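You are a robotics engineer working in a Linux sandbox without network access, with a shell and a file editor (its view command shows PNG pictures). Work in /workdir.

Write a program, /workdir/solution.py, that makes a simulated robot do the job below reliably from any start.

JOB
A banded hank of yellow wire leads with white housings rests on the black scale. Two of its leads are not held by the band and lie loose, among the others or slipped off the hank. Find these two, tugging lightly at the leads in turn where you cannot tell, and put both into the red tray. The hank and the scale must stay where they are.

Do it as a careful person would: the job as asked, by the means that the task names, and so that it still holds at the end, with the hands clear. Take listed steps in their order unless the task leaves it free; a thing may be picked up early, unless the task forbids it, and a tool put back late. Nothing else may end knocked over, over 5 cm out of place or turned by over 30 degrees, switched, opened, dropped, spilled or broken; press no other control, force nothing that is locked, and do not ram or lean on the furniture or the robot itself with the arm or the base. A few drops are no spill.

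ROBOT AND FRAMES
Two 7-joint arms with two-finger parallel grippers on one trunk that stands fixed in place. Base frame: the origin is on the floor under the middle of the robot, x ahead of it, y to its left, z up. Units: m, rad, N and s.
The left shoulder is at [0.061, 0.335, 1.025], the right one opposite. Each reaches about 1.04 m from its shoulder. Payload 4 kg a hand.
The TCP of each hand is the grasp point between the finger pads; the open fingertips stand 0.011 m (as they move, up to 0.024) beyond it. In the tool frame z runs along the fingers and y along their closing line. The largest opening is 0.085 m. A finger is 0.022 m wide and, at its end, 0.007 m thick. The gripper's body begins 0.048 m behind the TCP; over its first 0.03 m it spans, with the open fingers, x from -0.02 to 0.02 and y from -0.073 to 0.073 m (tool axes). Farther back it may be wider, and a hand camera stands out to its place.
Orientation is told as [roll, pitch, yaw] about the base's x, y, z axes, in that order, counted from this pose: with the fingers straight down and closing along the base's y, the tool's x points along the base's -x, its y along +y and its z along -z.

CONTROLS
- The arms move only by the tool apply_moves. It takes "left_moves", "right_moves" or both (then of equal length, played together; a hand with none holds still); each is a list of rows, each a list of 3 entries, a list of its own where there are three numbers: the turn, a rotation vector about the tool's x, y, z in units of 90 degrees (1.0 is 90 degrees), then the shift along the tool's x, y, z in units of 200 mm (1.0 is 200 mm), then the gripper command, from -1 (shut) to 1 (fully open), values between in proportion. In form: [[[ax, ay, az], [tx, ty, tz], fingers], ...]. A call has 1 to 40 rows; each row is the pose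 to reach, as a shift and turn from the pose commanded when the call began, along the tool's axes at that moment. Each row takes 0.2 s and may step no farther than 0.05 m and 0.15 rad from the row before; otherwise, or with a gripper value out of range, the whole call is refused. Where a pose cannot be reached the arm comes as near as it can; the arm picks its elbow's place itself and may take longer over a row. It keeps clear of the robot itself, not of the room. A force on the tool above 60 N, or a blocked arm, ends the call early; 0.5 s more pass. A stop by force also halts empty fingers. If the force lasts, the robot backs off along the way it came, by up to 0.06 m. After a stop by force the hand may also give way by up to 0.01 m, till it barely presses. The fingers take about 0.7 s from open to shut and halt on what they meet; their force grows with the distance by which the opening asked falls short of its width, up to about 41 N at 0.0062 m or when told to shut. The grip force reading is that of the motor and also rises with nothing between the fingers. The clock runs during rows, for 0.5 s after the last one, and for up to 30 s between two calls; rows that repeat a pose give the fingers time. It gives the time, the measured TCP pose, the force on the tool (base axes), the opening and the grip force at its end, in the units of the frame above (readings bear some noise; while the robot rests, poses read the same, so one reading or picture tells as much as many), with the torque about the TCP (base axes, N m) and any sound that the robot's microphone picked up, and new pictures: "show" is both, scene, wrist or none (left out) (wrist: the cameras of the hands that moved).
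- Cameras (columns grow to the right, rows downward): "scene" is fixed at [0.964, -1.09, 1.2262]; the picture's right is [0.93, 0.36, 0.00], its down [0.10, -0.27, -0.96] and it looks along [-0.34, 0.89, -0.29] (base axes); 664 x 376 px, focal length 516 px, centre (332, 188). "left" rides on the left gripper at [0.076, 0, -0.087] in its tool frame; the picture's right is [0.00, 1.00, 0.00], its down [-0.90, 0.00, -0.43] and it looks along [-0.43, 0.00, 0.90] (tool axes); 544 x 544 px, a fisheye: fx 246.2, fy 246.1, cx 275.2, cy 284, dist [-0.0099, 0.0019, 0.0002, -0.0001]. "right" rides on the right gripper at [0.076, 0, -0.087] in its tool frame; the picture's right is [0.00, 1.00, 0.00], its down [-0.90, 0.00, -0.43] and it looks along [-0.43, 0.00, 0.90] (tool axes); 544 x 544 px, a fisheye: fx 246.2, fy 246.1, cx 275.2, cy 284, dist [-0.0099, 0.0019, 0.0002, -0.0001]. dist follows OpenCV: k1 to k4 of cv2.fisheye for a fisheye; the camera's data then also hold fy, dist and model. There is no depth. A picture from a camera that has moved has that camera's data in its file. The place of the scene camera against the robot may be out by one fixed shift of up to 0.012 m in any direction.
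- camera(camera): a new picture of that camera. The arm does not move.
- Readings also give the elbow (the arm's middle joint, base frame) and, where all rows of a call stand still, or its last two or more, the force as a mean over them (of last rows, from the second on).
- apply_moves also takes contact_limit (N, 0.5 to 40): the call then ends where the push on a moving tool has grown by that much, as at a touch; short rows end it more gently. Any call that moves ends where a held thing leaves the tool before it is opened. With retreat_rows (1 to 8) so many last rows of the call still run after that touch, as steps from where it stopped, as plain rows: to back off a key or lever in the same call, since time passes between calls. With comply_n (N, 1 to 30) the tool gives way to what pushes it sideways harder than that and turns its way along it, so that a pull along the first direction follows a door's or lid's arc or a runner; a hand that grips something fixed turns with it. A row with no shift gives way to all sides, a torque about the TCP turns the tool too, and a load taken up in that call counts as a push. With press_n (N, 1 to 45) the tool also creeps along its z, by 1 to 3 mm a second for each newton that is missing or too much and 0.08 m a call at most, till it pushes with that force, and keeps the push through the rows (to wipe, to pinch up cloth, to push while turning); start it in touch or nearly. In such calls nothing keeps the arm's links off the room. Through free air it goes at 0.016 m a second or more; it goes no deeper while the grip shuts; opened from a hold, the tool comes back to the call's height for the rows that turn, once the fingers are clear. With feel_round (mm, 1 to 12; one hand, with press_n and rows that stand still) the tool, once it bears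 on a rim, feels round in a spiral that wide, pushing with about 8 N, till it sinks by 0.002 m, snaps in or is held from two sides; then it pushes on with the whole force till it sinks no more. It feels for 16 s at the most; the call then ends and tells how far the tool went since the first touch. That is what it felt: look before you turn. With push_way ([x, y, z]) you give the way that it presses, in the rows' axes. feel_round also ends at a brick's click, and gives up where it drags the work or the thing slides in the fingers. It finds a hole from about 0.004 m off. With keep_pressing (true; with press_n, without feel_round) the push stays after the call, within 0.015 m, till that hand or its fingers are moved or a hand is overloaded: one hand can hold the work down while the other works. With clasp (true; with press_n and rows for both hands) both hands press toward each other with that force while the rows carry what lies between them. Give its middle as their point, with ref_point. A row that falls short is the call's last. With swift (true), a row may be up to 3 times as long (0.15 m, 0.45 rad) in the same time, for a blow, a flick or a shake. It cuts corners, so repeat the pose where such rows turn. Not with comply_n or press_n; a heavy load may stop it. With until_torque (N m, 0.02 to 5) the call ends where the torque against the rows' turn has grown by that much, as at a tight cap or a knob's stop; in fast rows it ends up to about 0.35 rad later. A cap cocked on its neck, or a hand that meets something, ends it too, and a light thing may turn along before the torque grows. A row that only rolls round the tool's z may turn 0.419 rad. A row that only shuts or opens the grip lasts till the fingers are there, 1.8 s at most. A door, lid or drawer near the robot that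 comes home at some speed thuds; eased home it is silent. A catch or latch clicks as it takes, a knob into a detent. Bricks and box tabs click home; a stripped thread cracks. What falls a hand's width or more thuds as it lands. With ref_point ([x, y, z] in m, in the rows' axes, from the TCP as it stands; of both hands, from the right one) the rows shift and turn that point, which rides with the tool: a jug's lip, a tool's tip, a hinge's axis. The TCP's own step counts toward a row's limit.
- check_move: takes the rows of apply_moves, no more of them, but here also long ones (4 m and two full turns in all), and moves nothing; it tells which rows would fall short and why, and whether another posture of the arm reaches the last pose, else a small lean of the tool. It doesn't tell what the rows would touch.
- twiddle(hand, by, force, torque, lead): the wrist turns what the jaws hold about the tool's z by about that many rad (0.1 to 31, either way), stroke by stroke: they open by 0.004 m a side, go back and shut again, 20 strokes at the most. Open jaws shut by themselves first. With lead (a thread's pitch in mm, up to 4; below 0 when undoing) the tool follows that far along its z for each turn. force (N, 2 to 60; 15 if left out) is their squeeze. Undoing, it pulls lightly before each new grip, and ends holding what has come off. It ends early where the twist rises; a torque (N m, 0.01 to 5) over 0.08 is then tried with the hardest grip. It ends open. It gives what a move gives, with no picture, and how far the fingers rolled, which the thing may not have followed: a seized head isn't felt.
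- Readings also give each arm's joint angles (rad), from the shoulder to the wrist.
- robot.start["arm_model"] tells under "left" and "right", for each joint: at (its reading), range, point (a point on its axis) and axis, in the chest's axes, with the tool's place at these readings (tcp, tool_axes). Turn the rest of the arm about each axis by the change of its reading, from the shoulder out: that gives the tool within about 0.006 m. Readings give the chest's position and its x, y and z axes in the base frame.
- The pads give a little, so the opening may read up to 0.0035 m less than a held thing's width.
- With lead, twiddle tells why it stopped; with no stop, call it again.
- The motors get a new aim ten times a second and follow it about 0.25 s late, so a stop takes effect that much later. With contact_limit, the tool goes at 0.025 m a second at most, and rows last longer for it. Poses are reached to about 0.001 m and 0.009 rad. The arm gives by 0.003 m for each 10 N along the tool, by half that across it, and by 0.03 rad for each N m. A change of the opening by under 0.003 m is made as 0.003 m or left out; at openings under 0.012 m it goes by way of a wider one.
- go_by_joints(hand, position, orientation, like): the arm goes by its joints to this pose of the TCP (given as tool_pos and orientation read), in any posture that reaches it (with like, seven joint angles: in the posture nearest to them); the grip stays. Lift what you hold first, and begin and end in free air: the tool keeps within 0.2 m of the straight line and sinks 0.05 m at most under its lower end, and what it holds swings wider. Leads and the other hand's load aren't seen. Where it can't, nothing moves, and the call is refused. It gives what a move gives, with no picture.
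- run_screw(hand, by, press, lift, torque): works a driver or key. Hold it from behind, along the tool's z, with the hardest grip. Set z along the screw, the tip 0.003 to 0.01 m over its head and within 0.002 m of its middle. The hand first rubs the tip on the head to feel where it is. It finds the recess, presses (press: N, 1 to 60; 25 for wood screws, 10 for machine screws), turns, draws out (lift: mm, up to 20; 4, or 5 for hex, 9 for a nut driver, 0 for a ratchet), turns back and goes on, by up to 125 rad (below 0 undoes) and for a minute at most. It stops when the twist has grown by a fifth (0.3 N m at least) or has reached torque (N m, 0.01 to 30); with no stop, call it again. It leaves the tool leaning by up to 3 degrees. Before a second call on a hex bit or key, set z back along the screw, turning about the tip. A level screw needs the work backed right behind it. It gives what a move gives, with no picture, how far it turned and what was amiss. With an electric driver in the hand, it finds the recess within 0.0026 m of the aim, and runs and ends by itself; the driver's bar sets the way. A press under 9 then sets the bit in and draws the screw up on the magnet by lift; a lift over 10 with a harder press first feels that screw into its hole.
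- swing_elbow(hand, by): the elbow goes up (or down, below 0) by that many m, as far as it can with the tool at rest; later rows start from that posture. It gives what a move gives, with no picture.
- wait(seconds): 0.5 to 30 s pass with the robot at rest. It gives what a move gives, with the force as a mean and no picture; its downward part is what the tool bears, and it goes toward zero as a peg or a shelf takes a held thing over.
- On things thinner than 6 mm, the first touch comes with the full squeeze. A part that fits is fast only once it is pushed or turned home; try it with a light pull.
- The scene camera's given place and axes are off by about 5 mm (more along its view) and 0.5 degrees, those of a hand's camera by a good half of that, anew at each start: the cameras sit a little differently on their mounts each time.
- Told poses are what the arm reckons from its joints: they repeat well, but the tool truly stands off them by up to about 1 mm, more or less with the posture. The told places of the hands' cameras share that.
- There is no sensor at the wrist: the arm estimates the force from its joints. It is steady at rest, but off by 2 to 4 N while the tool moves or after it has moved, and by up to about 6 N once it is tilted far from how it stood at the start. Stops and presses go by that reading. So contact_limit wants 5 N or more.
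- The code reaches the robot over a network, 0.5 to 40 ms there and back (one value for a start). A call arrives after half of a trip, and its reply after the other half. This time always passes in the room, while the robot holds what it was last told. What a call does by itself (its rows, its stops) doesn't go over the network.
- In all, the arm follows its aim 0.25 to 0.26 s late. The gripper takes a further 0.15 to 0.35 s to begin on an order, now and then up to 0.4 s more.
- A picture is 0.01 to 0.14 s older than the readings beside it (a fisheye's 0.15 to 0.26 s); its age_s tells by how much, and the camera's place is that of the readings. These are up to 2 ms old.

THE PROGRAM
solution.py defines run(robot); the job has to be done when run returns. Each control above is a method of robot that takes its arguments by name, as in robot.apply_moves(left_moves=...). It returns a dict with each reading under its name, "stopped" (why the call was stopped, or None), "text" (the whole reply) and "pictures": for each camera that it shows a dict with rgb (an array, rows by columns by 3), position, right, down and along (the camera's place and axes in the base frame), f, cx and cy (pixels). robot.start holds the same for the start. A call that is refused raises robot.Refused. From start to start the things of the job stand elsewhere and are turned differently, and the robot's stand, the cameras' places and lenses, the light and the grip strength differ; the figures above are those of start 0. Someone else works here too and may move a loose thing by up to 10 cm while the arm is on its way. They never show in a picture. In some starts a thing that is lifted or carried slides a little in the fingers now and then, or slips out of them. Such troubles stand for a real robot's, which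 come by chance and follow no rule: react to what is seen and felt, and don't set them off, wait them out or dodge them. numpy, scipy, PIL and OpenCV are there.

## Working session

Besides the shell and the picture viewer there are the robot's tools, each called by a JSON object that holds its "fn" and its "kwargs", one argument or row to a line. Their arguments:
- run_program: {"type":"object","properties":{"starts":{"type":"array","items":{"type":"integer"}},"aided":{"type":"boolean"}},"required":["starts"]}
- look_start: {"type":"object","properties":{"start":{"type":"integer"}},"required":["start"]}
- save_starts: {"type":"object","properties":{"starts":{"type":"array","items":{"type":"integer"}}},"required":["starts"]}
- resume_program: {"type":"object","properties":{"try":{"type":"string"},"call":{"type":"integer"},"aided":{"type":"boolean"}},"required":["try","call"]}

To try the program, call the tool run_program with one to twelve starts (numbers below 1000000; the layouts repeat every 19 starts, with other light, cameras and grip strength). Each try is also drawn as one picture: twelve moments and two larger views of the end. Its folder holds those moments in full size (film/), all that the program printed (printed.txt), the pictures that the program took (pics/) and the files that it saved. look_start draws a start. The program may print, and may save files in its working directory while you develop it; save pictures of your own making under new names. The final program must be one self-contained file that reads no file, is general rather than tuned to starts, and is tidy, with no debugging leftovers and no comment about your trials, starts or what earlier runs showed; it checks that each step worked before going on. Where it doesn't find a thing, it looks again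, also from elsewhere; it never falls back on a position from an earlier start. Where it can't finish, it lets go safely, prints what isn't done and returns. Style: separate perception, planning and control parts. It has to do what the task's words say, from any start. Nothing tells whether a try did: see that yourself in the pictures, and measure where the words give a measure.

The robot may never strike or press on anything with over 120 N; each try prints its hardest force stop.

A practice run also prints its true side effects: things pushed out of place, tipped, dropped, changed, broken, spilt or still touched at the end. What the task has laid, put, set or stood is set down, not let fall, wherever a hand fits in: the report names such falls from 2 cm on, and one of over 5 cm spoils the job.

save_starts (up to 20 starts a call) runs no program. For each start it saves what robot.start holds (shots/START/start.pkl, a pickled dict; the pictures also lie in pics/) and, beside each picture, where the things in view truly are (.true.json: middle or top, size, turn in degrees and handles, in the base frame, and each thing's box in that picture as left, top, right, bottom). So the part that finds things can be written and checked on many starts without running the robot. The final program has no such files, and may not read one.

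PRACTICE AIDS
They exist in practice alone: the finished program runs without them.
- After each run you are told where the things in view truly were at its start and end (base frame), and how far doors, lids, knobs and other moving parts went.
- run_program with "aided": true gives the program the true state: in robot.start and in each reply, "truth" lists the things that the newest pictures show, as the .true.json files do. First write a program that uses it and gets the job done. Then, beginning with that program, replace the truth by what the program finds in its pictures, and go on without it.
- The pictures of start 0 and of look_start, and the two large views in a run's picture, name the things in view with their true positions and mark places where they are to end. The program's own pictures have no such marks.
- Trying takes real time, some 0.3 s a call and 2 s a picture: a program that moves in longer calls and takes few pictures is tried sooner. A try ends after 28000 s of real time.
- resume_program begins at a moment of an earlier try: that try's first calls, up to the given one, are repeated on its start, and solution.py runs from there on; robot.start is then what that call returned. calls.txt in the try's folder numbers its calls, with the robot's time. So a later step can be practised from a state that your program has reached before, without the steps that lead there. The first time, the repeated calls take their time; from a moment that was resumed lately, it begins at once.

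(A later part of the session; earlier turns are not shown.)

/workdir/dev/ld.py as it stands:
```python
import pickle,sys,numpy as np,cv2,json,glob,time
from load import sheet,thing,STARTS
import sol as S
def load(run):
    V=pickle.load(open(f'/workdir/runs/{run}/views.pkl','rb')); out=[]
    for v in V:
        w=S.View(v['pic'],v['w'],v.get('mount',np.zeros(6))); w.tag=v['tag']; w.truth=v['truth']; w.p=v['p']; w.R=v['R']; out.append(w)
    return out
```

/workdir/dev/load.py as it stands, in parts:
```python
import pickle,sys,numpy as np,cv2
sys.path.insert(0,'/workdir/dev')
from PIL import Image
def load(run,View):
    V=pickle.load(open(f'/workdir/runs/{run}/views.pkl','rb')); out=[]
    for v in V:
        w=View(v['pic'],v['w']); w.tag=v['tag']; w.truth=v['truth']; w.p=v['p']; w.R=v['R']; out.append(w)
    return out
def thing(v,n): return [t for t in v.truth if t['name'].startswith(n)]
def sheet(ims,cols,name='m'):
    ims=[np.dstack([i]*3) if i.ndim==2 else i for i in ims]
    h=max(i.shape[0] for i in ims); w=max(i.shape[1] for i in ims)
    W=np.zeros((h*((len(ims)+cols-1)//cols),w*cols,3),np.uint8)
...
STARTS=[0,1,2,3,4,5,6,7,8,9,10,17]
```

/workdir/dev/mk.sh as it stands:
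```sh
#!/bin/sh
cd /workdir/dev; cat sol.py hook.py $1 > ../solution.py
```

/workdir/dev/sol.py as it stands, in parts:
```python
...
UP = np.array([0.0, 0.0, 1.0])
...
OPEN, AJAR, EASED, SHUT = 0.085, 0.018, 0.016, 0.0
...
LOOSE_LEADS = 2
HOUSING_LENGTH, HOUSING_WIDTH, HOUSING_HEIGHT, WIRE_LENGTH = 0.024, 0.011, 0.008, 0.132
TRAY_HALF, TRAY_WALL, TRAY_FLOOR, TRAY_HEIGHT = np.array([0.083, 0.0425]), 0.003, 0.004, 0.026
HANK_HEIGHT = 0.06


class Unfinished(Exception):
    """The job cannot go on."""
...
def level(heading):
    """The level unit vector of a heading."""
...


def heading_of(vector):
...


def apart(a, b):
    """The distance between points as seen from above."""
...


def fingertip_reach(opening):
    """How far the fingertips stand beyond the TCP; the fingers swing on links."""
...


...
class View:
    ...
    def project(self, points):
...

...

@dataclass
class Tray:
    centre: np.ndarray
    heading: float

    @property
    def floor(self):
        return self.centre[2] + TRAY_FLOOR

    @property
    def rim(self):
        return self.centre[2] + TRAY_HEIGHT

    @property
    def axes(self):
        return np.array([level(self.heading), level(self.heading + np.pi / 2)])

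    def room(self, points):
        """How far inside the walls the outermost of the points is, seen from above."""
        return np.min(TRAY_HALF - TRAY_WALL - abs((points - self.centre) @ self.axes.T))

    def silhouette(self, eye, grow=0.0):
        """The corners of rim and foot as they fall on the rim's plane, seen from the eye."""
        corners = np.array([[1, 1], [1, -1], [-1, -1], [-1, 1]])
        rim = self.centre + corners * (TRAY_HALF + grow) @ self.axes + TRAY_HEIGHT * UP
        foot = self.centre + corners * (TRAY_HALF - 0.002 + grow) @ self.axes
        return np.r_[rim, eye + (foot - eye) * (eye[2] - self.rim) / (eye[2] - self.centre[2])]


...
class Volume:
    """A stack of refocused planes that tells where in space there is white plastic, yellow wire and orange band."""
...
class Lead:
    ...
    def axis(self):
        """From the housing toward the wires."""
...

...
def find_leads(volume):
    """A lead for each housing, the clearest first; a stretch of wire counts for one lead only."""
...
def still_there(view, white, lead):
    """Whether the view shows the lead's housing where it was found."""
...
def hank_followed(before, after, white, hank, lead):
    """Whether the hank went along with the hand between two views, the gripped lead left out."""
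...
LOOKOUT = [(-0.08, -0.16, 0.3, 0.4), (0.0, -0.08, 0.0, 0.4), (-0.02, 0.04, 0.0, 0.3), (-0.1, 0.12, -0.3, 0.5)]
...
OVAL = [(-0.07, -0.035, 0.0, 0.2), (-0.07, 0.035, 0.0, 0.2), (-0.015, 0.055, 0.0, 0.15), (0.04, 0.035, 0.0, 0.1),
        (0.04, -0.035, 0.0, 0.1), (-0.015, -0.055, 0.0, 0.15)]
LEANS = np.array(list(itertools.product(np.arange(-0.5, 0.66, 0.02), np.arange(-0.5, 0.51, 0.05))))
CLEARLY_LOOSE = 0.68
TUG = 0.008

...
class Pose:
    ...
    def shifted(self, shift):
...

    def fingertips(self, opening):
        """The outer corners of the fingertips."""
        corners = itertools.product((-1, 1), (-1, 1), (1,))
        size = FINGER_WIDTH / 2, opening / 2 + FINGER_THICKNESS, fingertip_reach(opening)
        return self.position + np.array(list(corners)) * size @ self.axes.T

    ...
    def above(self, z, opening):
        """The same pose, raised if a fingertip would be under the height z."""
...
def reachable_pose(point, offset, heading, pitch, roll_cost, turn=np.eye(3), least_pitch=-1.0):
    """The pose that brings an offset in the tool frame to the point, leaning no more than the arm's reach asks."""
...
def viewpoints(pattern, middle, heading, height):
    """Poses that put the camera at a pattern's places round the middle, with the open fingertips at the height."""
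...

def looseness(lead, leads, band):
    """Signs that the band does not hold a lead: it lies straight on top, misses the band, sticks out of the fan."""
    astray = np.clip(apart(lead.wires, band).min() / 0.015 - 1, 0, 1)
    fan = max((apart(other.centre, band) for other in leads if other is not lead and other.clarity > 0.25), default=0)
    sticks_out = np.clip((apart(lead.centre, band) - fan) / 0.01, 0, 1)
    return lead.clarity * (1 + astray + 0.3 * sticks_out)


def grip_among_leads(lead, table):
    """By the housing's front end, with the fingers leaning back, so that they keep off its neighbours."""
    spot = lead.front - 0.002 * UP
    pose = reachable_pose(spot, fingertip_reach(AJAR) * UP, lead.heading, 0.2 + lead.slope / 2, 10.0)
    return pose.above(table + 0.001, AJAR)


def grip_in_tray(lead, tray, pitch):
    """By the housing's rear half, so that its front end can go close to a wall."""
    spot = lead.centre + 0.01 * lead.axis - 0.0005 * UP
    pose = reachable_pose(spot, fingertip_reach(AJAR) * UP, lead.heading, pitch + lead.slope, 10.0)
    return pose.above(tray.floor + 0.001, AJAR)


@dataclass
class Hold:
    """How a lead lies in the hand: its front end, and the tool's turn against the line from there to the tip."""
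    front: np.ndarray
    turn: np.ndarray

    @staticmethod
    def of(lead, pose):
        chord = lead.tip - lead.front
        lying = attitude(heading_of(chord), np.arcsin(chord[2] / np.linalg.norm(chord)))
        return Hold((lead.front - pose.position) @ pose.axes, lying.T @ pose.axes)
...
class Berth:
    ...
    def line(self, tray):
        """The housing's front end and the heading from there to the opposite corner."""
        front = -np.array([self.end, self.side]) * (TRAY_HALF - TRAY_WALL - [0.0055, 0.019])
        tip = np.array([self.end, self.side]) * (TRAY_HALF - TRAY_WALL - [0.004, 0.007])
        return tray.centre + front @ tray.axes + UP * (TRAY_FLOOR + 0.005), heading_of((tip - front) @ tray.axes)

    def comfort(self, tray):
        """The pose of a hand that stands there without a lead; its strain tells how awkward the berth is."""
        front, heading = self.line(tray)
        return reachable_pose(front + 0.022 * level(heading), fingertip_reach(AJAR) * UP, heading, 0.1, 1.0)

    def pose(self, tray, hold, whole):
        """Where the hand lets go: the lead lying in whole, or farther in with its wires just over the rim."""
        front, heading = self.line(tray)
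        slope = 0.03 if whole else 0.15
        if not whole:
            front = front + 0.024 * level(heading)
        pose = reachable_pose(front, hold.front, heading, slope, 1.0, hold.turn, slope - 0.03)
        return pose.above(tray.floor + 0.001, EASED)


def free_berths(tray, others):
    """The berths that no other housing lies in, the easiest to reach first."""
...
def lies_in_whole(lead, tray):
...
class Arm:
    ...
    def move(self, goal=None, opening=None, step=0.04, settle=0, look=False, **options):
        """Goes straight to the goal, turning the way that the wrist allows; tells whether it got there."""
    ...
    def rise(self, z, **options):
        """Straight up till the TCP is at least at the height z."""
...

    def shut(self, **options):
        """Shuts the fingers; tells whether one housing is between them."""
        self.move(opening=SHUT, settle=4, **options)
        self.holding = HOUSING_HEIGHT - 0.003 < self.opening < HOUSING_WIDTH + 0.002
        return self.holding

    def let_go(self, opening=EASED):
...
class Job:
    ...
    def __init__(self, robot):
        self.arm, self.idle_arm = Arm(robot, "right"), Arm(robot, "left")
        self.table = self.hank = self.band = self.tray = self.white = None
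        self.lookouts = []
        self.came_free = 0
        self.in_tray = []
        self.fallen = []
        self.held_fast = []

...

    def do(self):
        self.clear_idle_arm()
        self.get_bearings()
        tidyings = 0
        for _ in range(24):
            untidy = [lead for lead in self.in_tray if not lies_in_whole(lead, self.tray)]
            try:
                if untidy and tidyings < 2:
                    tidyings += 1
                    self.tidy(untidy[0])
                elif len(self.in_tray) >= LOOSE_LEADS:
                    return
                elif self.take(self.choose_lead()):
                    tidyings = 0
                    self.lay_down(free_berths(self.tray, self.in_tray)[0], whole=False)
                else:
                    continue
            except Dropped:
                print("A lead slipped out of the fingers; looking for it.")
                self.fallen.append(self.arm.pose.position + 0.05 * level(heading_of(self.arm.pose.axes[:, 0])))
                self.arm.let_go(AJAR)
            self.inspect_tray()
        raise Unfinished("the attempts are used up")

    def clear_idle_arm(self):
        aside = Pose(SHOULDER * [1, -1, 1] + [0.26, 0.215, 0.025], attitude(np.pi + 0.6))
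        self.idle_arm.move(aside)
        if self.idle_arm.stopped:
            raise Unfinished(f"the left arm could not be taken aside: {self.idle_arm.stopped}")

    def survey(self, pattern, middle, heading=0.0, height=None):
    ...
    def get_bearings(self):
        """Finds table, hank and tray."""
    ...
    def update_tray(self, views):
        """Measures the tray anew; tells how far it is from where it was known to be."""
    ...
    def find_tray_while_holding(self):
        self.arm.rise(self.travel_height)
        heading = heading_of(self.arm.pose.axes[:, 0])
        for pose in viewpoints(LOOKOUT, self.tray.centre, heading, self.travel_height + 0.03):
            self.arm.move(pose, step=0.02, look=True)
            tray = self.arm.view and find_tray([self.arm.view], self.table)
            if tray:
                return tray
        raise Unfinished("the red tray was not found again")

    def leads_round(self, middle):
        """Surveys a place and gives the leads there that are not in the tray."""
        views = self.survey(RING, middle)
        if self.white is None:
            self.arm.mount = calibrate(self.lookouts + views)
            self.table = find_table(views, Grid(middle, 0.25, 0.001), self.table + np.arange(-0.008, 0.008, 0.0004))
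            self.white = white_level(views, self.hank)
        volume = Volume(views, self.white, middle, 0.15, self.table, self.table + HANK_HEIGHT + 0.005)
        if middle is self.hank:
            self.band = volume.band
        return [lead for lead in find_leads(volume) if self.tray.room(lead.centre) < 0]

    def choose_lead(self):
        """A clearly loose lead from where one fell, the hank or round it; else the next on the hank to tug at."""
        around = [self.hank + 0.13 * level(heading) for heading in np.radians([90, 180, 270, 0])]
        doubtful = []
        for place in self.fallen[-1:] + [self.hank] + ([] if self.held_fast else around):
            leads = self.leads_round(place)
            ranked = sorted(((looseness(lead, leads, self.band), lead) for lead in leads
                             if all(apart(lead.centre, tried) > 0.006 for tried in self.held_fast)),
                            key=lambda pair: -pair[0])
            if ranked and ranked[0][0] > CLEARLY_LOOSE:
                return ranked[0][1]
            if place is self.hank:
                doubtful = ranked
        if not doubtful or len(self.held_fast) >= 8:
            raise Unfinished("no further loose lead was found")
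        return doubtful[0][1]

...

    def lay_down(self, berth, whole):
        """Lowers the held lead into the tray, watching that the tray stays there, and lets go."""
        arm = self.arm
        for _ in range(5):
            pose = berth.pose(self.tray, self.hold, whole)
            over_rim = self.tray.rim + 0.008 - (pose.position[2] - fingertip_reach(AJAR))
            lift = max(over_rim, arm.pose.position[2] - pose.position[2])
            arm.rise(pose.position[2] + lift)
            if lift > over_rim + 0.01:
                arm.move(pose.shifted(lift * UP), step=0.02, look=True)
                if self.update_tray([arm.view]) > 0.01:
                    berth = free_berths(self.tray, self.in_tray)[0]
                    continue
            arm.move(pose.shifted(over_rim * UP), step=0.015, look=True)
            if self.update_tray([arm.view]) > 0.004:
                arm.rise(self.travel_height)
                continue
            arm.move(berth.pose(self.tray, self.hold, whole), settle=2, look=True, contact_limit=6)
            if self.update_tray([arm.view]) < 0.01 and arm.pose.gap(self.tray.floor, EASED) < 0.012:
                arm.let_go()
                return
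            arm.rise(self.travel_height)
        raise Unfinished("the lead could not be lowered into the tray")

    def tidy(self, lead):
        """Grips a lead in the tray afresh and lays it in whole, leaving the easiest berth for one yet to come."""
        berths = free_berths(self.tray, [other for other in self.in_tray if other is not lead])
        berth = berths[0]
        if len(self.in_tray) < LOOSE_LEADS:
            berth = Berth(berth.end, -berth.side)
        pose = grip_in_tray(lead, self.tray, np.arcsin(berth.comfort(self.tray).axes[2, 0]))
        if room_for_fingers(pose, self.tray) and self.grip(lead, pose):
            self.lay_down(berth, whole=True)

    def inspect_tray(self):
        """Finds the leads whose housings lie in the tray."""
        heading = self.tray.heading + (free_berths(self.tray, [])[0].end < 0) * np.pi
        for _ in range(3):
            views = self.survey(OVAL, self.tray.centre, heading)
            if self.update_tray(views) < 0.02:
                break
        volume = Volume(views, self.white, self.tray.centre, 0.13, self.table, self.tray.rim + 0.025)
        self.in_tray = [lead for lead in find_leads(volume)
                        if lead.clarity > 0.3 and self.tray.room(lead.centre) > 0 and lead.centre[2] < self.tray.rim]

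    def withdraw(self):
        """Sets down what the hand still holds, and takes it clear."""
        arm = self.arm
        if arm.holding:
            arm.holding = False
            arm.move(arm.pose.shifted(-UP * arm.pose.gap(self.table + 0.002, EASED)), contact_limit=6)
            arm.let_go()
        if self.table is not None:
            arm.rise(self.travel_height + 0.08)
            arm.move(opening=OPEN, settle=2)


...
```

View /workdir/pics/m.png

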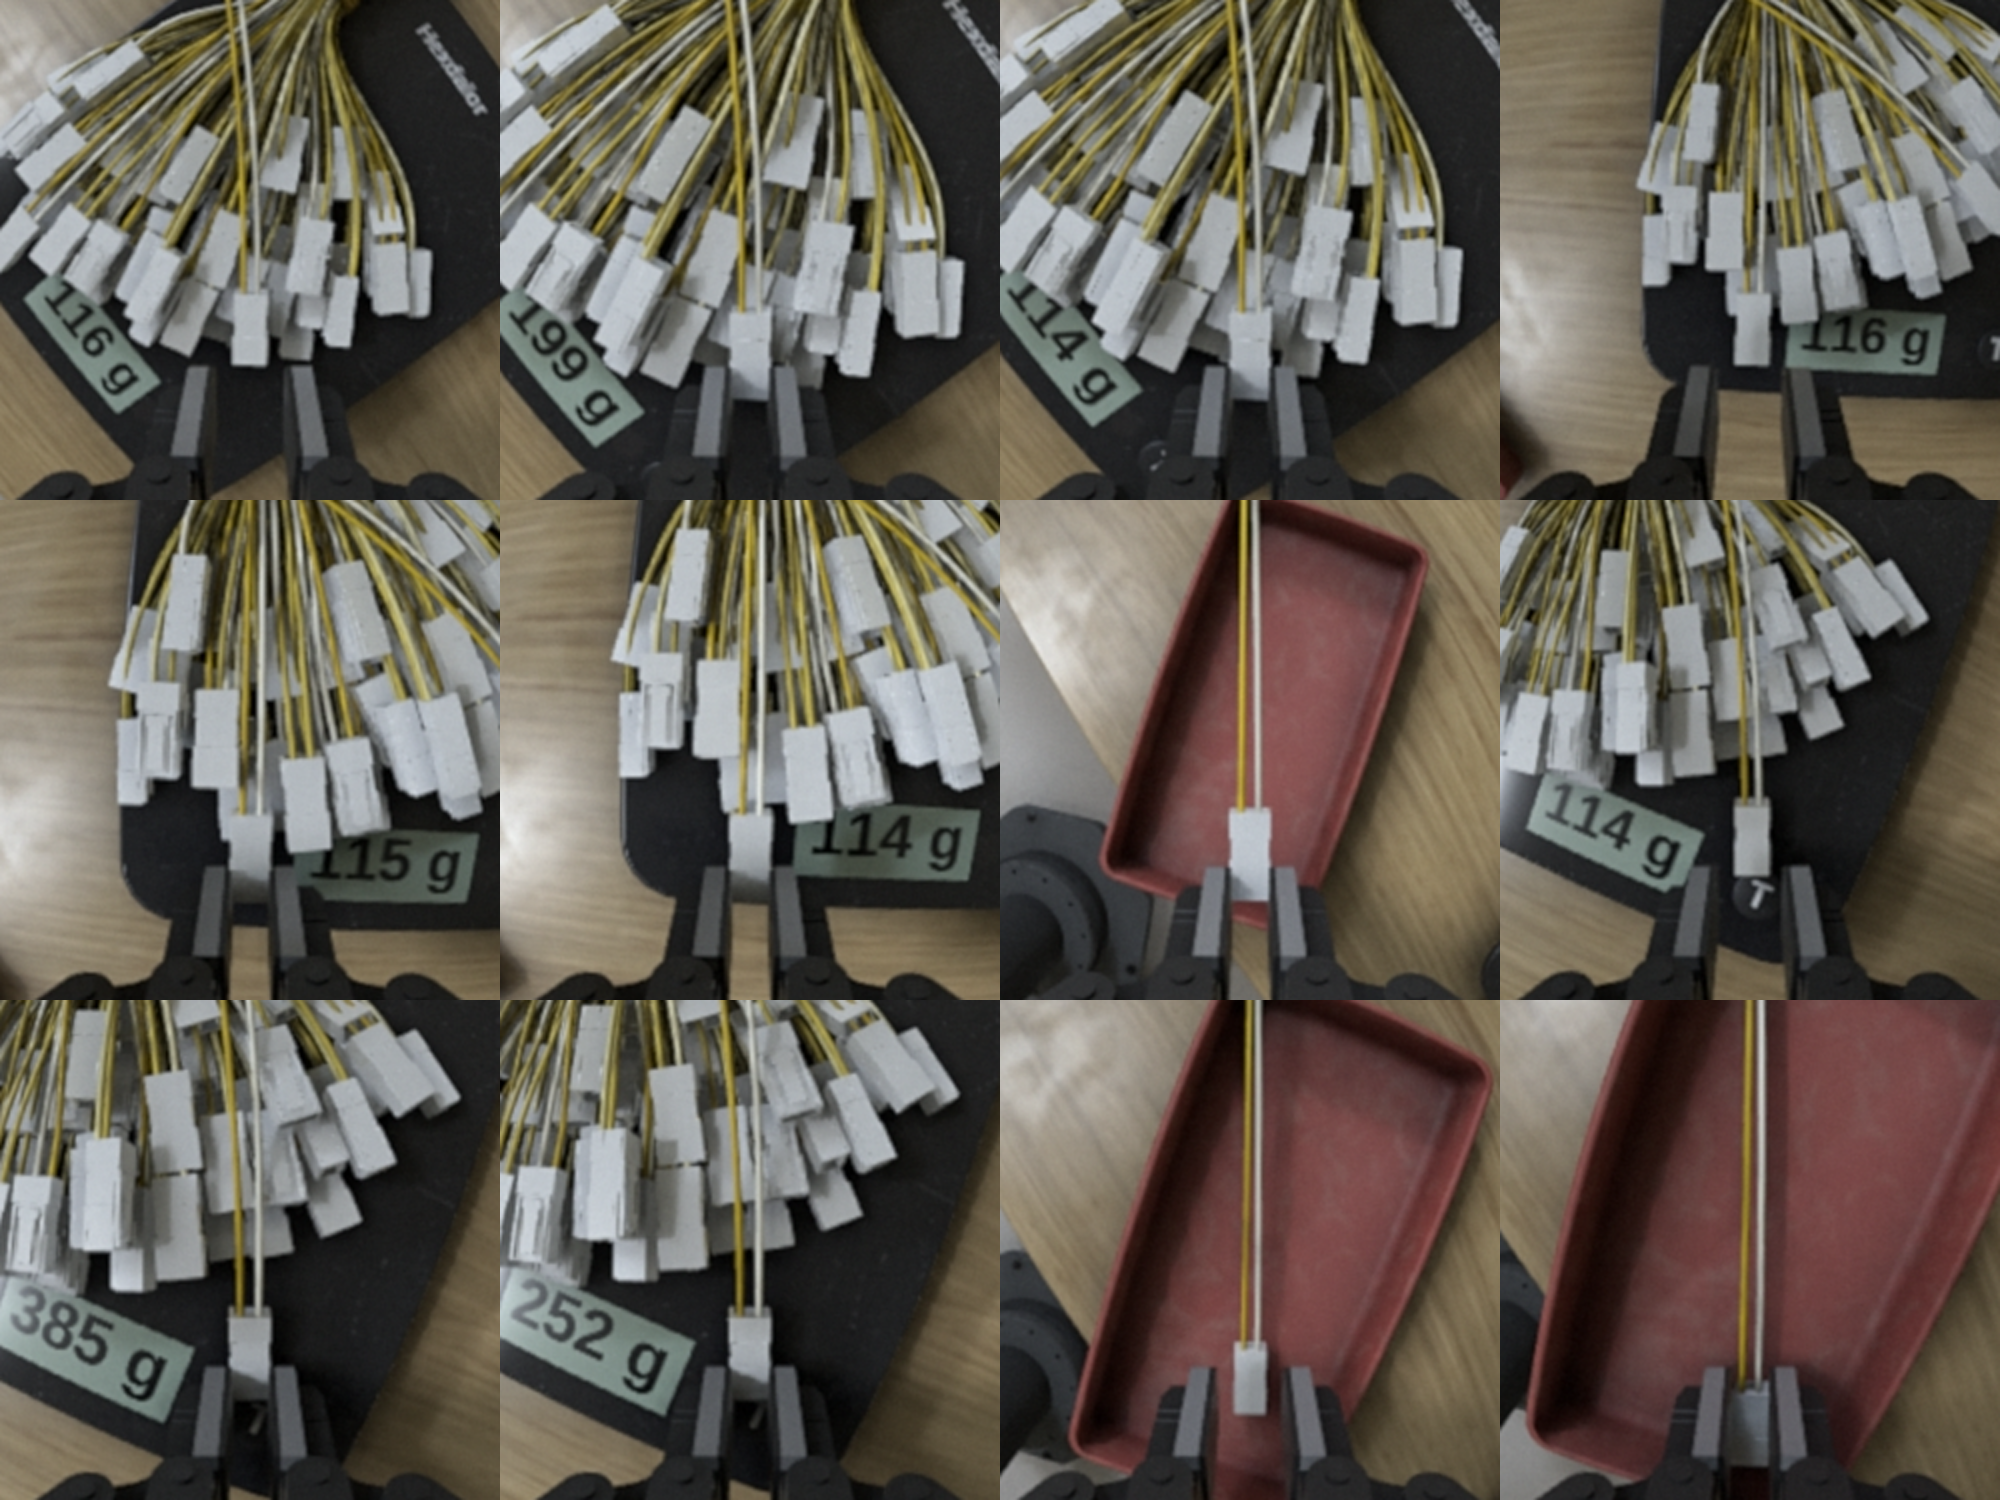

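```bash
cd /workdir/dev && python - <<'E'
from ld import *
A=load('007_start0'); V=A[41:47]
T=S.Tray(np.array([0.5728,0.0695,0.7496]),np.radians(38.4))
ims=[]
for z in (0.7535,0.757,0.765,0.7755):
    a,b=np.meshgrid(np.arange(-0.095,0.095,0.0002),np.arange(0.05,-0.05,-0.0002))
    P=T.centre+a[...,None]*T.axes[0]+b[...,None]*T.axes[1]; P[...,2]=z
    W=[cv2.remap(v.rgb*v.clear[...,None],v.project(P).astype(np.float32),None,1).astype(float) for v in V]; C=[cv2.remap(v.clear,v.project(P).astype(np.float32),None,0) for v in V]
    im=(sum(W)/np.maximum(sum(C),1)[...,None]*1.4).clip(0,255).astype(np.uint8)
    for x in range(-80,81,10): cv2.circle(im,(475+x*5,250),2,(0,255,0),-1)
    for y in range(-40,41,10): cv2.circle(im,(475,250+y*5),2,(0,255,0),-1)
    ims.append(im)
sheet(ims,2)
E
```

```text
(no output)
```

View /workdir/pics/m.png

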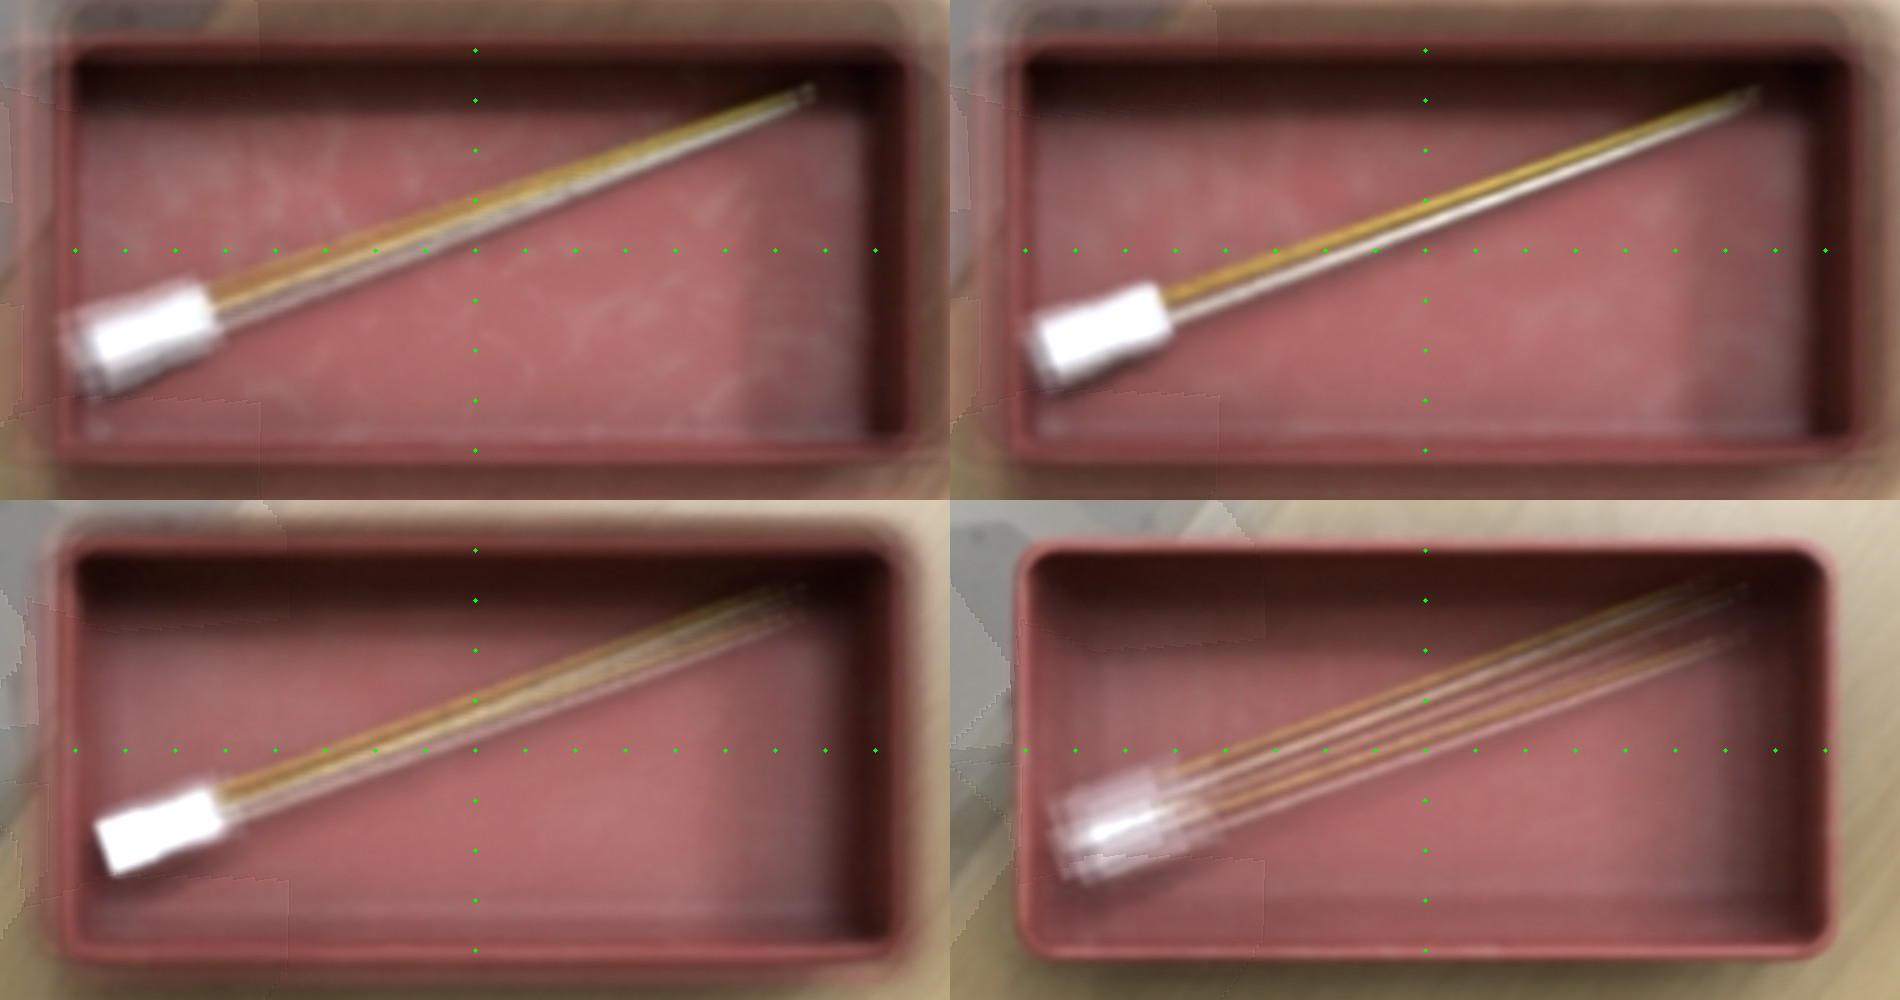

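```bash
cd /workdir/dev && python - <<'E'
s=open('sol.py').read()
def rep(a,b,n=1):
    global s
    assert s.count(a)>=1,a
    s=s.replace(a,b)
def between(a,b,new):
    global s
    i=s.index(a); j=s.index(b,i); s=s[:i]+new+s[j:]
rep("0.024, 0.011, 0.008, 0.132","0.024, 0.011, 0.008, 0.127")
rep("HANK_HEIGHT = 0.06\n","SCALE_HEIGHT, TARE_KEY_HEIGHT, HANK_HEIGHT = 0.018, 0.003, 0.06\n")
rep('''    def silhouette(self, eye''','''    def holds(self, lead):
        return self.room(lead.centre) > 0 and lead.centre[2] < self.rim - HOUSING_HEIGHT / 2

    def silhouette(self, eye''')
between("def looseness(","@dataclass\nclass Hold",'''def looseness(lead, leads, band):
    """Signs that the band does not hold a lead: it lies straight on top, misses the band, sticks out of the fan."""
    if lead.clarity < 0.42:
        return lead.clarity
    astray = np.clip(apart(lead.wires, band).min() / 0.015 - 1, 0, 1)
    fan = max((apart(other.centre, band) for other in leads if other is not lead and other.clarity > 0.25), default=0)
    sticks_out = np.clip((apart(lead.centre, band) - fan) / 0.01, 0, 1)
    return lead.clarity * (1 + astray + 0.3 * sticks_out)


def grip_pose(lead, along, depth, pitch):
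    """The fingertips astride the housing, so far along it from its middle and so deep under its axis."""
    spot = lead.centre + along * lead.axis - depth * UP
    return reachable_pose(spot, fingertip_reach(AJAR) * UP, lead.heading, pitch + np.arctan(lead.slope), 10.0)


def grip_to_take(lead, table, attempt):
    """On the hank: by the front end, leaning back, off the neighbours. Off it: well clear of the scale's key."""
    foot = lead.centre[2] - HOUSING_HEIGHT / 2 - abs(lead.axis[2]) * HOUSING_LENGTH / 2
    if foot > table + SCALE_HEIGHT + HOUSING_HEIGHT / 2:
        along, depth, pitch = [(-0.012, 0.0016, 0.16), (-0.013, 0.0006, 0.16), (0.0, 0.0, 0.0)][attempt]
        return grip_pose(lead, along, depth, pitch).above(table + SCALE_HEIGHT + TARE_KEY_HEIGHT + 0.001, AJAR)
    ground = foot + TARE_KEY_HEIGHT if foot > table + SCALE_HEIGHT / 2 else table + 0.001
    return grip_pose(lead, [0.002, 0.008, -0.004][attempt], 0.001, 0.0).above(ground + 0.0005, AJAR)


def grip_to_tidy(lead, tray, pitch):
    """By the housing's rear half, so that its front end can go close to a wall."""
    return grip_pose(lead, 0.009, 0.0005, pitch).above(tray.floor + 0.001, AJAR)


''')
rep("[0.0055, 0.019]","[0.008, 0.0215]"); rep("[0.004, 0.007]","[0.008, 0.0105]")
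rep("front + 0.024 * level(heading)","front + 0.022 * level(heading)")
rep("CLEARLY_LOOSE = 0.68\nTUG = 0.008","CLEARLY_LOOSE, GRIPS_PER_LEAD, TUG = 0.68, 3, 0.008")
between("        self.lookouts = []","    @property\n    def look_height",'''        self.hold = None
        self.lookouts, self.in_tray, self.attempts = [], [], []
        self.likely_places, self.other_places = [], []
        self.delivered = 0

''')
between("    def do(self):","    def clear_idle_arm",'''    def do(self):
        self.clear_idle_arm()
        self.get_bearings()
        self.widen_search()
        tidyings = 0
        for _ in range(20):
            untidy = [lead for lead in self.in_tray if not lies_in_whole(lead, self.tray)]
            try:
                if untidy and tidyings < 2:
                    tidyings += 1
                    self.tidy(untidy[0])
                elif len(self.in_tray) >= LOOSE_LEADS:
                    return
                elif self.take(self.choose_lead()):
                    tidyings = 0
                    self.lay_down(free_berths(self.tray, self.in_tray)[0], whole=False)
                    self.delivered += 1
                else:
                    continue
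            except Dropped:
                print("A lead slipped out of the fingers; looking for it.")
                self.likely_places = [self.arm.pose.position + 0.05 * level(self.arm.pose.heading)]
                self.widen_search()
                self.arm.let_go(AJAR)
            self.inspect_tray()
        raise Unfinished("the attempts are used up")

''')
rep('''    def fingertips(self, opening):''','''    @property
    def heading(self):
        return heading_of(self.axes[:, 0])

    def fingertips(self, opening):''')
rep('''        heading = heading_of(self.arm.pose.axes[:, 0])
        for pose in viewpoints(LOOKOUT, self.tray.centre, heading,''','''        for pose in viewpoints(LOOKOUT, self.tray.centre, self.arm.pose.heading,''')
rep("if self.tray.room(lead.centre) < 0]","if not self.tray.holds(lead)]")
between("    def choose_lead(self):","    def lay_down(",'''    def widen_search(self):
        self.other_places = [self.hank + 0.13 * level(heading) for heading in np.radians([90, 180, 270, 0])]

    def attempts_at(self, lead):
        return sum(apart(lead.centre, centre) < 0.006 for centre in self.attempts)

    def clearly_loose(self, leads):
        """The leads that look loose and have not been given up on, the likeliest first."""
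        ranked = sorted(leads, key=lambda lead: -looseness(lead, leads, self.band))
        return [lead for lead in ranked
                if looseness(lead, leads, self.band) > CLEARLY_LOOSE and self.attempts_at(lead) < GRIPS_PER_LEAD]

    def choose_lead(self):
        """A lead that looks loose: where one fell, on the hank or round it; else the next on the hank to tug at."""
        while self.likely_places:
            if found := self.clearly_loose(self.leads_round(self.likely_places[0])):
                return found[0]
            self.likely_places.pop(0)
        on_hank = self.leads_round(self.hank)
        if found := self.clearly_loose(on_hank):
            return found[0]
        while self.other_places:
            place = self.other_places.pop(0)
            if found := self.clearly_loose(self.leads_round(place)):
                self.likely_places = [place]
                return found[0]
        untried = [lead for lead in on_hank if lead.clarity > 0.25 and not self.attempts_at(lead)]
        if not untried or self.delivered >= LOOSE_LEADS:
            raise Unfinished("no further loose lead was found")
        return untried[0]

    def grip(self, lead, pose):
        """Comes down on the housing if it is still there, and shuts; tells whether it is held."""
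        arm = self.arm
        arm.rise(self.travel_height)
        arm.move(pose.shifted(UP * max(0.03, self.travel_height - pose.position[2])), AJAR)
        if not arm.move(pose.shifted(0.03 * UP), step=0.015, look=True) or not still_there(arm.view, self.white, lead):
            return False
        arm.move(pose.shifted(0.012 * UP), step=0.015)
        arm.move(pose, contact_limit=6)
        if arm.pose.position[2] - pose.position[2] > 0.0035:
            return False
        if not arm.shut():
            arm.let_go(AJAR)
            return False
        self.hold = Hold.of(lead, arm.pose)
        return True

    def take(self, lead):
        """Grips a lead and tugs it lightly; lifts it if it comes alone, and puts it back if the hank follows."""
        arm, pose = self.arm, grip_to_take(lead, self.table, self.attempts_at(lead))
        self.attempts.append(lead.centre)
        if not self.grip(lead, pose):
            return False
        gripped, raised = arm.pose, arm.pose.shifted(0.004 * UP)
        arm.move(raised, step=0.004, look=True)
        before = arm.view
        arm.move(raised.shifted(0.001 * UP - TUG * level(lead.heading)), step=0.004, look=True)
        if arm.stopped or hank_followed(before, arm.view, self.white, self.hank, lead):
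            arm.move(raised, step=0.004)
            arm.move(gripped, contact_limit=6)
            arm.let_go(AJAR)
            return False
        self.likely_places = []
        arm.rise(self.travel_height)
        return True

''')
rep("pose = grip_in_tray(","pose = grip_to_tidy(")
between("    def inspect_tray(self):","    def withdraw",'''    def inspect_tray(self):
        """Finds the leads in the tray; looks again, from other sides, if it has moved or one seems to be missing."""
        for turn in (0.0, 0.5, -0.5):
            heading = self.tray.heading + (free_berths(self.tray, [])[0].end < 0) * np.pi
            views = self.survey(OVAL, self.tray.centre, heading + turn)
            moved = self.update_tray(views)
            volume = Volume(views, self.white, self.tray.centre, 0.13, self.table, self.tray.rim + 0.025)
            self.in_tray = [lead for lead in find_leads(volume) if lead.clarity > 0.3 and self.tray.holds(lead)]
            if moved < 0.01 and len(self.in_tray) >= self.delivered:
                return

''')
rep('''    def shut(self, **options):''','''    def shut(self):'''); rep("self.move(opening=SHUT, settle=4, **options)","self.move(opening=SHUT, settle=4)")
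open('sol.py','w').write(s)
E
./mk.sh
```

```text
(no output)
```

{"fn": "run_program", "kwargs": {
  "starts": [0,4],
  "aided": true
}}

```text
start 0: the program ran to its end; ended at 203 s after 101 calls; force stops 0; side effects: none; picture: runs/008_start0/film.png
truly, at the start (base frame, m): flexible wire lead middle [0.672, -0.189, 0.792], turned -38.0 degrees; rework tray middle [0.572, 0.069, 0.763], turned -142.0 degrees; flexible wire lead middle [0.624, -0.114, 0.788], turned -87.0 degrees; banded lead hank middle [0.735, -0.15, 0.787], turned -90.0 degrees; parts scale middle [0.7, -0.16, 0.759], turned -90.0 degrees; parts scale tare button middle [0.614, -0.215, 0.769], slid to -0.0 (shut 0.0, open 0.002); pass tray middle [0.803, 0.103, 0.763], turned -90.0 degrees; checker power switch middle [0.888, 0.003, 0.791], turned to -12.0 degrees (shut -12.0, open 12.0)
truly, at the end (base frame, m): flexible wire lead middle [0.597, -0.034, 0.759], turned -35.0 degrees; rework tray middle [0.632, 0.018, 0.763], turned -140.0 degrees; flexible wire lead middle [0.575, -0.01, 0.758], turned -69.0 degrees; banded lead hank middle [0.735, -0.15, 0.787], turned -90.0 degrees; parts scale middle [0.7, -0.16, 0.759], turned -90.0 degrees; parts scale tare button middle [0.614, -0.215, 0.769], slid to -0.0 (shut 0.0, open 0.002); checker test key middle [0.888, -0.035, 0.794], slid to -0.0 (shut 0.0, open 0.003); pass tray middle [0.803, 0.103, 0.763], turned -90.0 degrees; checker power switch middle [0.888, 0.003, 0.791], turned to -12.0 degrees (shut -12.0, open 12.0); clip checker middle [0.915, -0.035, 0.778], turned -90.0 degrees
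truly, parts that move: parts scale tare button slides from 0 (shut) to 2 (open) mm: -0 at the start, -0 to -0 on the way, -0 at the end; checker power switch turns from -12 (shut) to 12 (open) degrees: -12 at the start, -12 to -12 on the way, -12 at the end; checker test key slides from 0 (shut) to 3 (open) mm: -0 at the start, -0 to -0 on the way, -0 at the end
Both loose leads are in the red tray.

start 4: the program ran to its end; ended at 203 s after 100 calls; force stops 0; side effects: none; picture: runs/008_start4/film.png
truly, at the start (base frame, m): flexible wire lead middle [0.772, -0.139, 0.792], turned -38.0 degrees; rework tray middle [0.754, 0.068, 0.763], turned 153.0 degrees; flexible wire lead middle [0.724, -0.064, 0.788], turned -87.0 degrees; banded lead hank middle [0.835, -0.1, 0.787], turned -90.0 degrees; parts scale middle [0.8, -0.11, 0.759], turned -90.0 degrees; parts scale tare button middle [0.714, -0.165, 0.769], slid to -0.0 (shut 0.0, open 0.002)
truly, at the end (base frame, m): flexible wire lead middle [0.707, 0.111, 0.759], turned -139.0 degrees; rework tray middle [0.754, 0.068, 0.763], turned 153.0 degrees; flexible wire lead middle [0.693, 0.082, 0.758], turned -96.0 degrees; banded lead hank middle [0.835, -0.1, 0.787], turned -90.0 degrees; parts scale middle [0.8, -0.11, 0.759], turned -90.0 degrees; parts scale tare button middle [0.714, -0.165, 0.769], slid to -0.0 (shut 0.0, open 0.002); pass tray middle [0.903, 0.153, 0.763], turned -90.0 degrees; checker power switch middle [0.988, 0.053, 0.791], turned to -12.0 degrees (shut -12.0, open 12.0); checker test key middle [0.988, 0.015, 0.794], slid to -0.0 (shut 0.0, open 0.003); clip checker middle [1.015, 0.015, 0.778], turned -90.0 degrees
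truly, parts that move: parts scale tare button slides from 0 (shut) to 2 (open) mm: -0 at the start, -0 to -0 on the way, -0 at the end; checker test key slides from 0 (shut) to 3 (open) mm: -0 at the start, -0 to -0 on the way, -0 at the end; checker power switch turns from -12 (shut) to 12 (open) degrees: -12 at the start, -12 to -12 on the way, -12 at the end
Both loose leads are in the red tray.
```

```bash
cd /workdir; for r in runs/008_*; do echo $r; grep -v -e update_tray -e 'still_there -> True' -e 'room_for_fingers -> True' $r/log.txt | cut -c1-330; done
```

```text
runs/008_start0
5 get_bearings -> None (0.7500000000000002, array([ 0.712, -0.164,  0.78 ]), 'T([0.5704 0.0678 0.75  ] 38.3)')
14 leads_round ->  (0.75, array([ 0.765, -0.112,  0.791]), [(1.85, 0.92), (1.14, 0.88), (0.44, 0.44), (0.41, 0.41), (0.39, 0.39)])
14 choose_lead -> L([ 0.6724 -0.1874  0.7922] h53 s0.04 w11 c0.92 tip[ 0.749 -0.072  0.801]) 
15 grip -> True (0.0108, array([-0.6, -0.7, -0.1]))
17 hank_followed -> False 
17 take -> True 
21 lay_down Berth(end=1, side=1) -> None 
27 inspect_tray -> None [('L([ 0.5942 -0.0028  0.7595] h17 s0.12 w11 c0.93 tip[0.722 0.049 0.777])', array([-54.,  12.,   8.]), array([ 88., -34.,  27.]), False)]
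28 grip -> True (0.0108, array([ 0.3, -0.4,  0.2]))
30 lay_down Berth(end=1, side=1) -> None 
30 tidy -> None 
36 inspect_tray -> None [('L([ 0.5974 -0.0322  0.7585] h55 s-0.07 w11 c0.94 tip[0.668 0.088 0.756])', array([-71., -20.,   9.]), array([71., 30.,  6.]), True)]
45 leads_round ->  (0.75, array([ 0.765, -0.111,  0.79 ]), [(1.21, 0.93), (0.48, 0.48), (0.4, 0.4), (0.39, 0.39), (0.39, 0.39)])
45 choose_lead -> L([ 0.6245 -0.1131  0.7875] h3 s0.04 w11 c0.93 tip[ 0.763 -0.104  0.795]) 
46 grip -> True (0.0108, array([-0.8,  0. , -0.5]))
48 hank_followed -> False 
48 take -> True 
51 lay_down Berth(end=1, side=-1) -> None 
57 inspect_tray -> None [('L([ 0.5966 -0.0019  0.7591] h20 s0.09 w11 c0.94 tip[0.726 0.046 0.777])', array([-52.,  12.,   8.]), array([ 89., -40.,  27.]), False), ('L([ 0.5975 -0.0325  0.7583] h56 s-0.03 w11 c0.92 tip[0.667 0.087 0.755])', array([-71., -19.,   9.]), array([71., 30.,  5.]), True)]
58 grip -> True (0.0108, array([-0.4,  0.2,  0.5]))
60 lay_down Berth(end=1, side=-1) -> None 
60 tidy -> None 
66 inspect_tray -> None [('L([ 0.5764 -0.0093  0.7583] h21 s-0.00 w11 c0.94 tip[0.706 0.041 0.759])', array([-72.,  18.,   8.]), array([ 71., -30.,   9.]), True), ('L([ 0.5978 -0.0326  0.7584] h56 s-0.09 w12 c0.87 tip[0.668 0.087 0.757])', array([-71., -21.,   9.]), array([71., 30.,  7.]), True)]
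runs/008_start4
5 get_bearings -> None (0.7520000000000002, array([ 0.814, -0.11 ,  0.782]), 'T([0.7531 0.0652 0.752 ] 152.9)')
14 leads_round ->  (0.7504, array([ 0.865, -0.061,  0.79 ]), [(1.85, 0.93), (1.11, 0.85), (0.43, 0.43), (0.42, 0.42), (0.4, 0.4)])
14 choose_lead -> L([ 0.772  -0.1376  0.7929] h53 s0.06 w11 c0.93 tip[ 0.848 -0.022  0.801]) 
15 grip -> True (0.0109, array([0.4, 0.3, 0.1]))
17 hank_followed -> False 
17 take -> True 
20 lay_down Berth(end=-1, side=-1) -> None 
26 inspect_tray -> None [('L([0.713  0.0793 0.7597] h348 s0.12 w11 c0.91 tip[0.849 0.059 0.781])', array([53., 12.,  8.]), array([-89., -35.,  30.]), False)]
27 grip -> True (0.0109, array([-0.2, -0.3,  0.2]))
29 lay_down Berth(end=-1, side=1) -> None 
29 tidy -> None 
35 inspect_tray -> None [('L([0.7066 0.11   0.7598] h311 s-0.06 w11 c0.94 tip[0.805 0.012 0.756])', array([ 72., -19.,  10.]), array([-71.,  26.,   6.]), True)]
44 leads_round ->  (0.7504, array([ 0.866, -0.061,  0.79 ]), [(1.2, 0.93), (0.47, 0.47), (0.46, 0.46), (0.43, 0.43), (0.37, 0.37)])
44 choose_lead -> L([ 0.7241 -0.0636  0.7884] h4 s0.04 w11 c0.93 tip[ 0.863 -0.055  0.794]) 
45 grip -> True (0.0109, array([0.6, 0.1, 0.7]))
47 hank_followed -> False 
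47 take -> True 
50 lay_down Berth(end=-1, side=-1) -> None 
56 inspect_tray -> None [('L([0.7071 0.1103 0.7595] h311 s-0.04 w11 c0.90 tip[0.806 0.013 0.754])', array([ 72., -20.,  10.]), array([-71.,  26.,   4.]), True), ('L([0.7139 0.0799 0.7598] h352 s0.11 w11 c0.86 tip[0.85  0.056 0.78 ])', array([52., 12.,  8.]), array([-91., -32.,  30.]), False)]
57 grip -> True (0.0109, array([-0.3,  0.3,  0.3]))
59 lay_down Berth(end=-1, side=-1) -> None 
59 tidy -> None 
65 inspect_tray -> None [('L([0.7074 0.1118 0.7582] h311 s-0.07 w11 c0.83 tip[0.806 0.015 0.754])', array([ 72., -21.,   9.]), array([-72.,  25.,   3.]), True), ('L([0.6933 0.0829 0.7577] h354 s-0.02 w11 c0.73 tip[0.831 0.062 0.757])', array([71., 20.,  7.]), array([-72., -28.,   7.]), True)]
```

```bash
cd /workdir/dev && cat > fin.py <<'E'
import sys,glob,os,json,numpy as np,cv2
from load import sheet
from PIL import Image
ims=[]
for r in sorted(glob.glob(f'/workdir/runs/{sys.argv[1]}_*'),key=lambda r:int(r.split('start')[1])):
    f=sorted(glob.glob(r+'/pics/*_right.png'),key=lambda p:int(os.path.basename(p).split('_')[0]))
    im=np.array(Image.open(f[-int(sys.argv[2]) if len(sys.argv)>2 else -1]).convert('RGB'))[60:400,90:460].copy()
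    cv2.putText(im,r.split('start')[1],(5,25),0,0.8,(0,255,0),2); ims.append(im)
sheet(ims,4)
E
python fin.py 008
```

```text
(no output)
```

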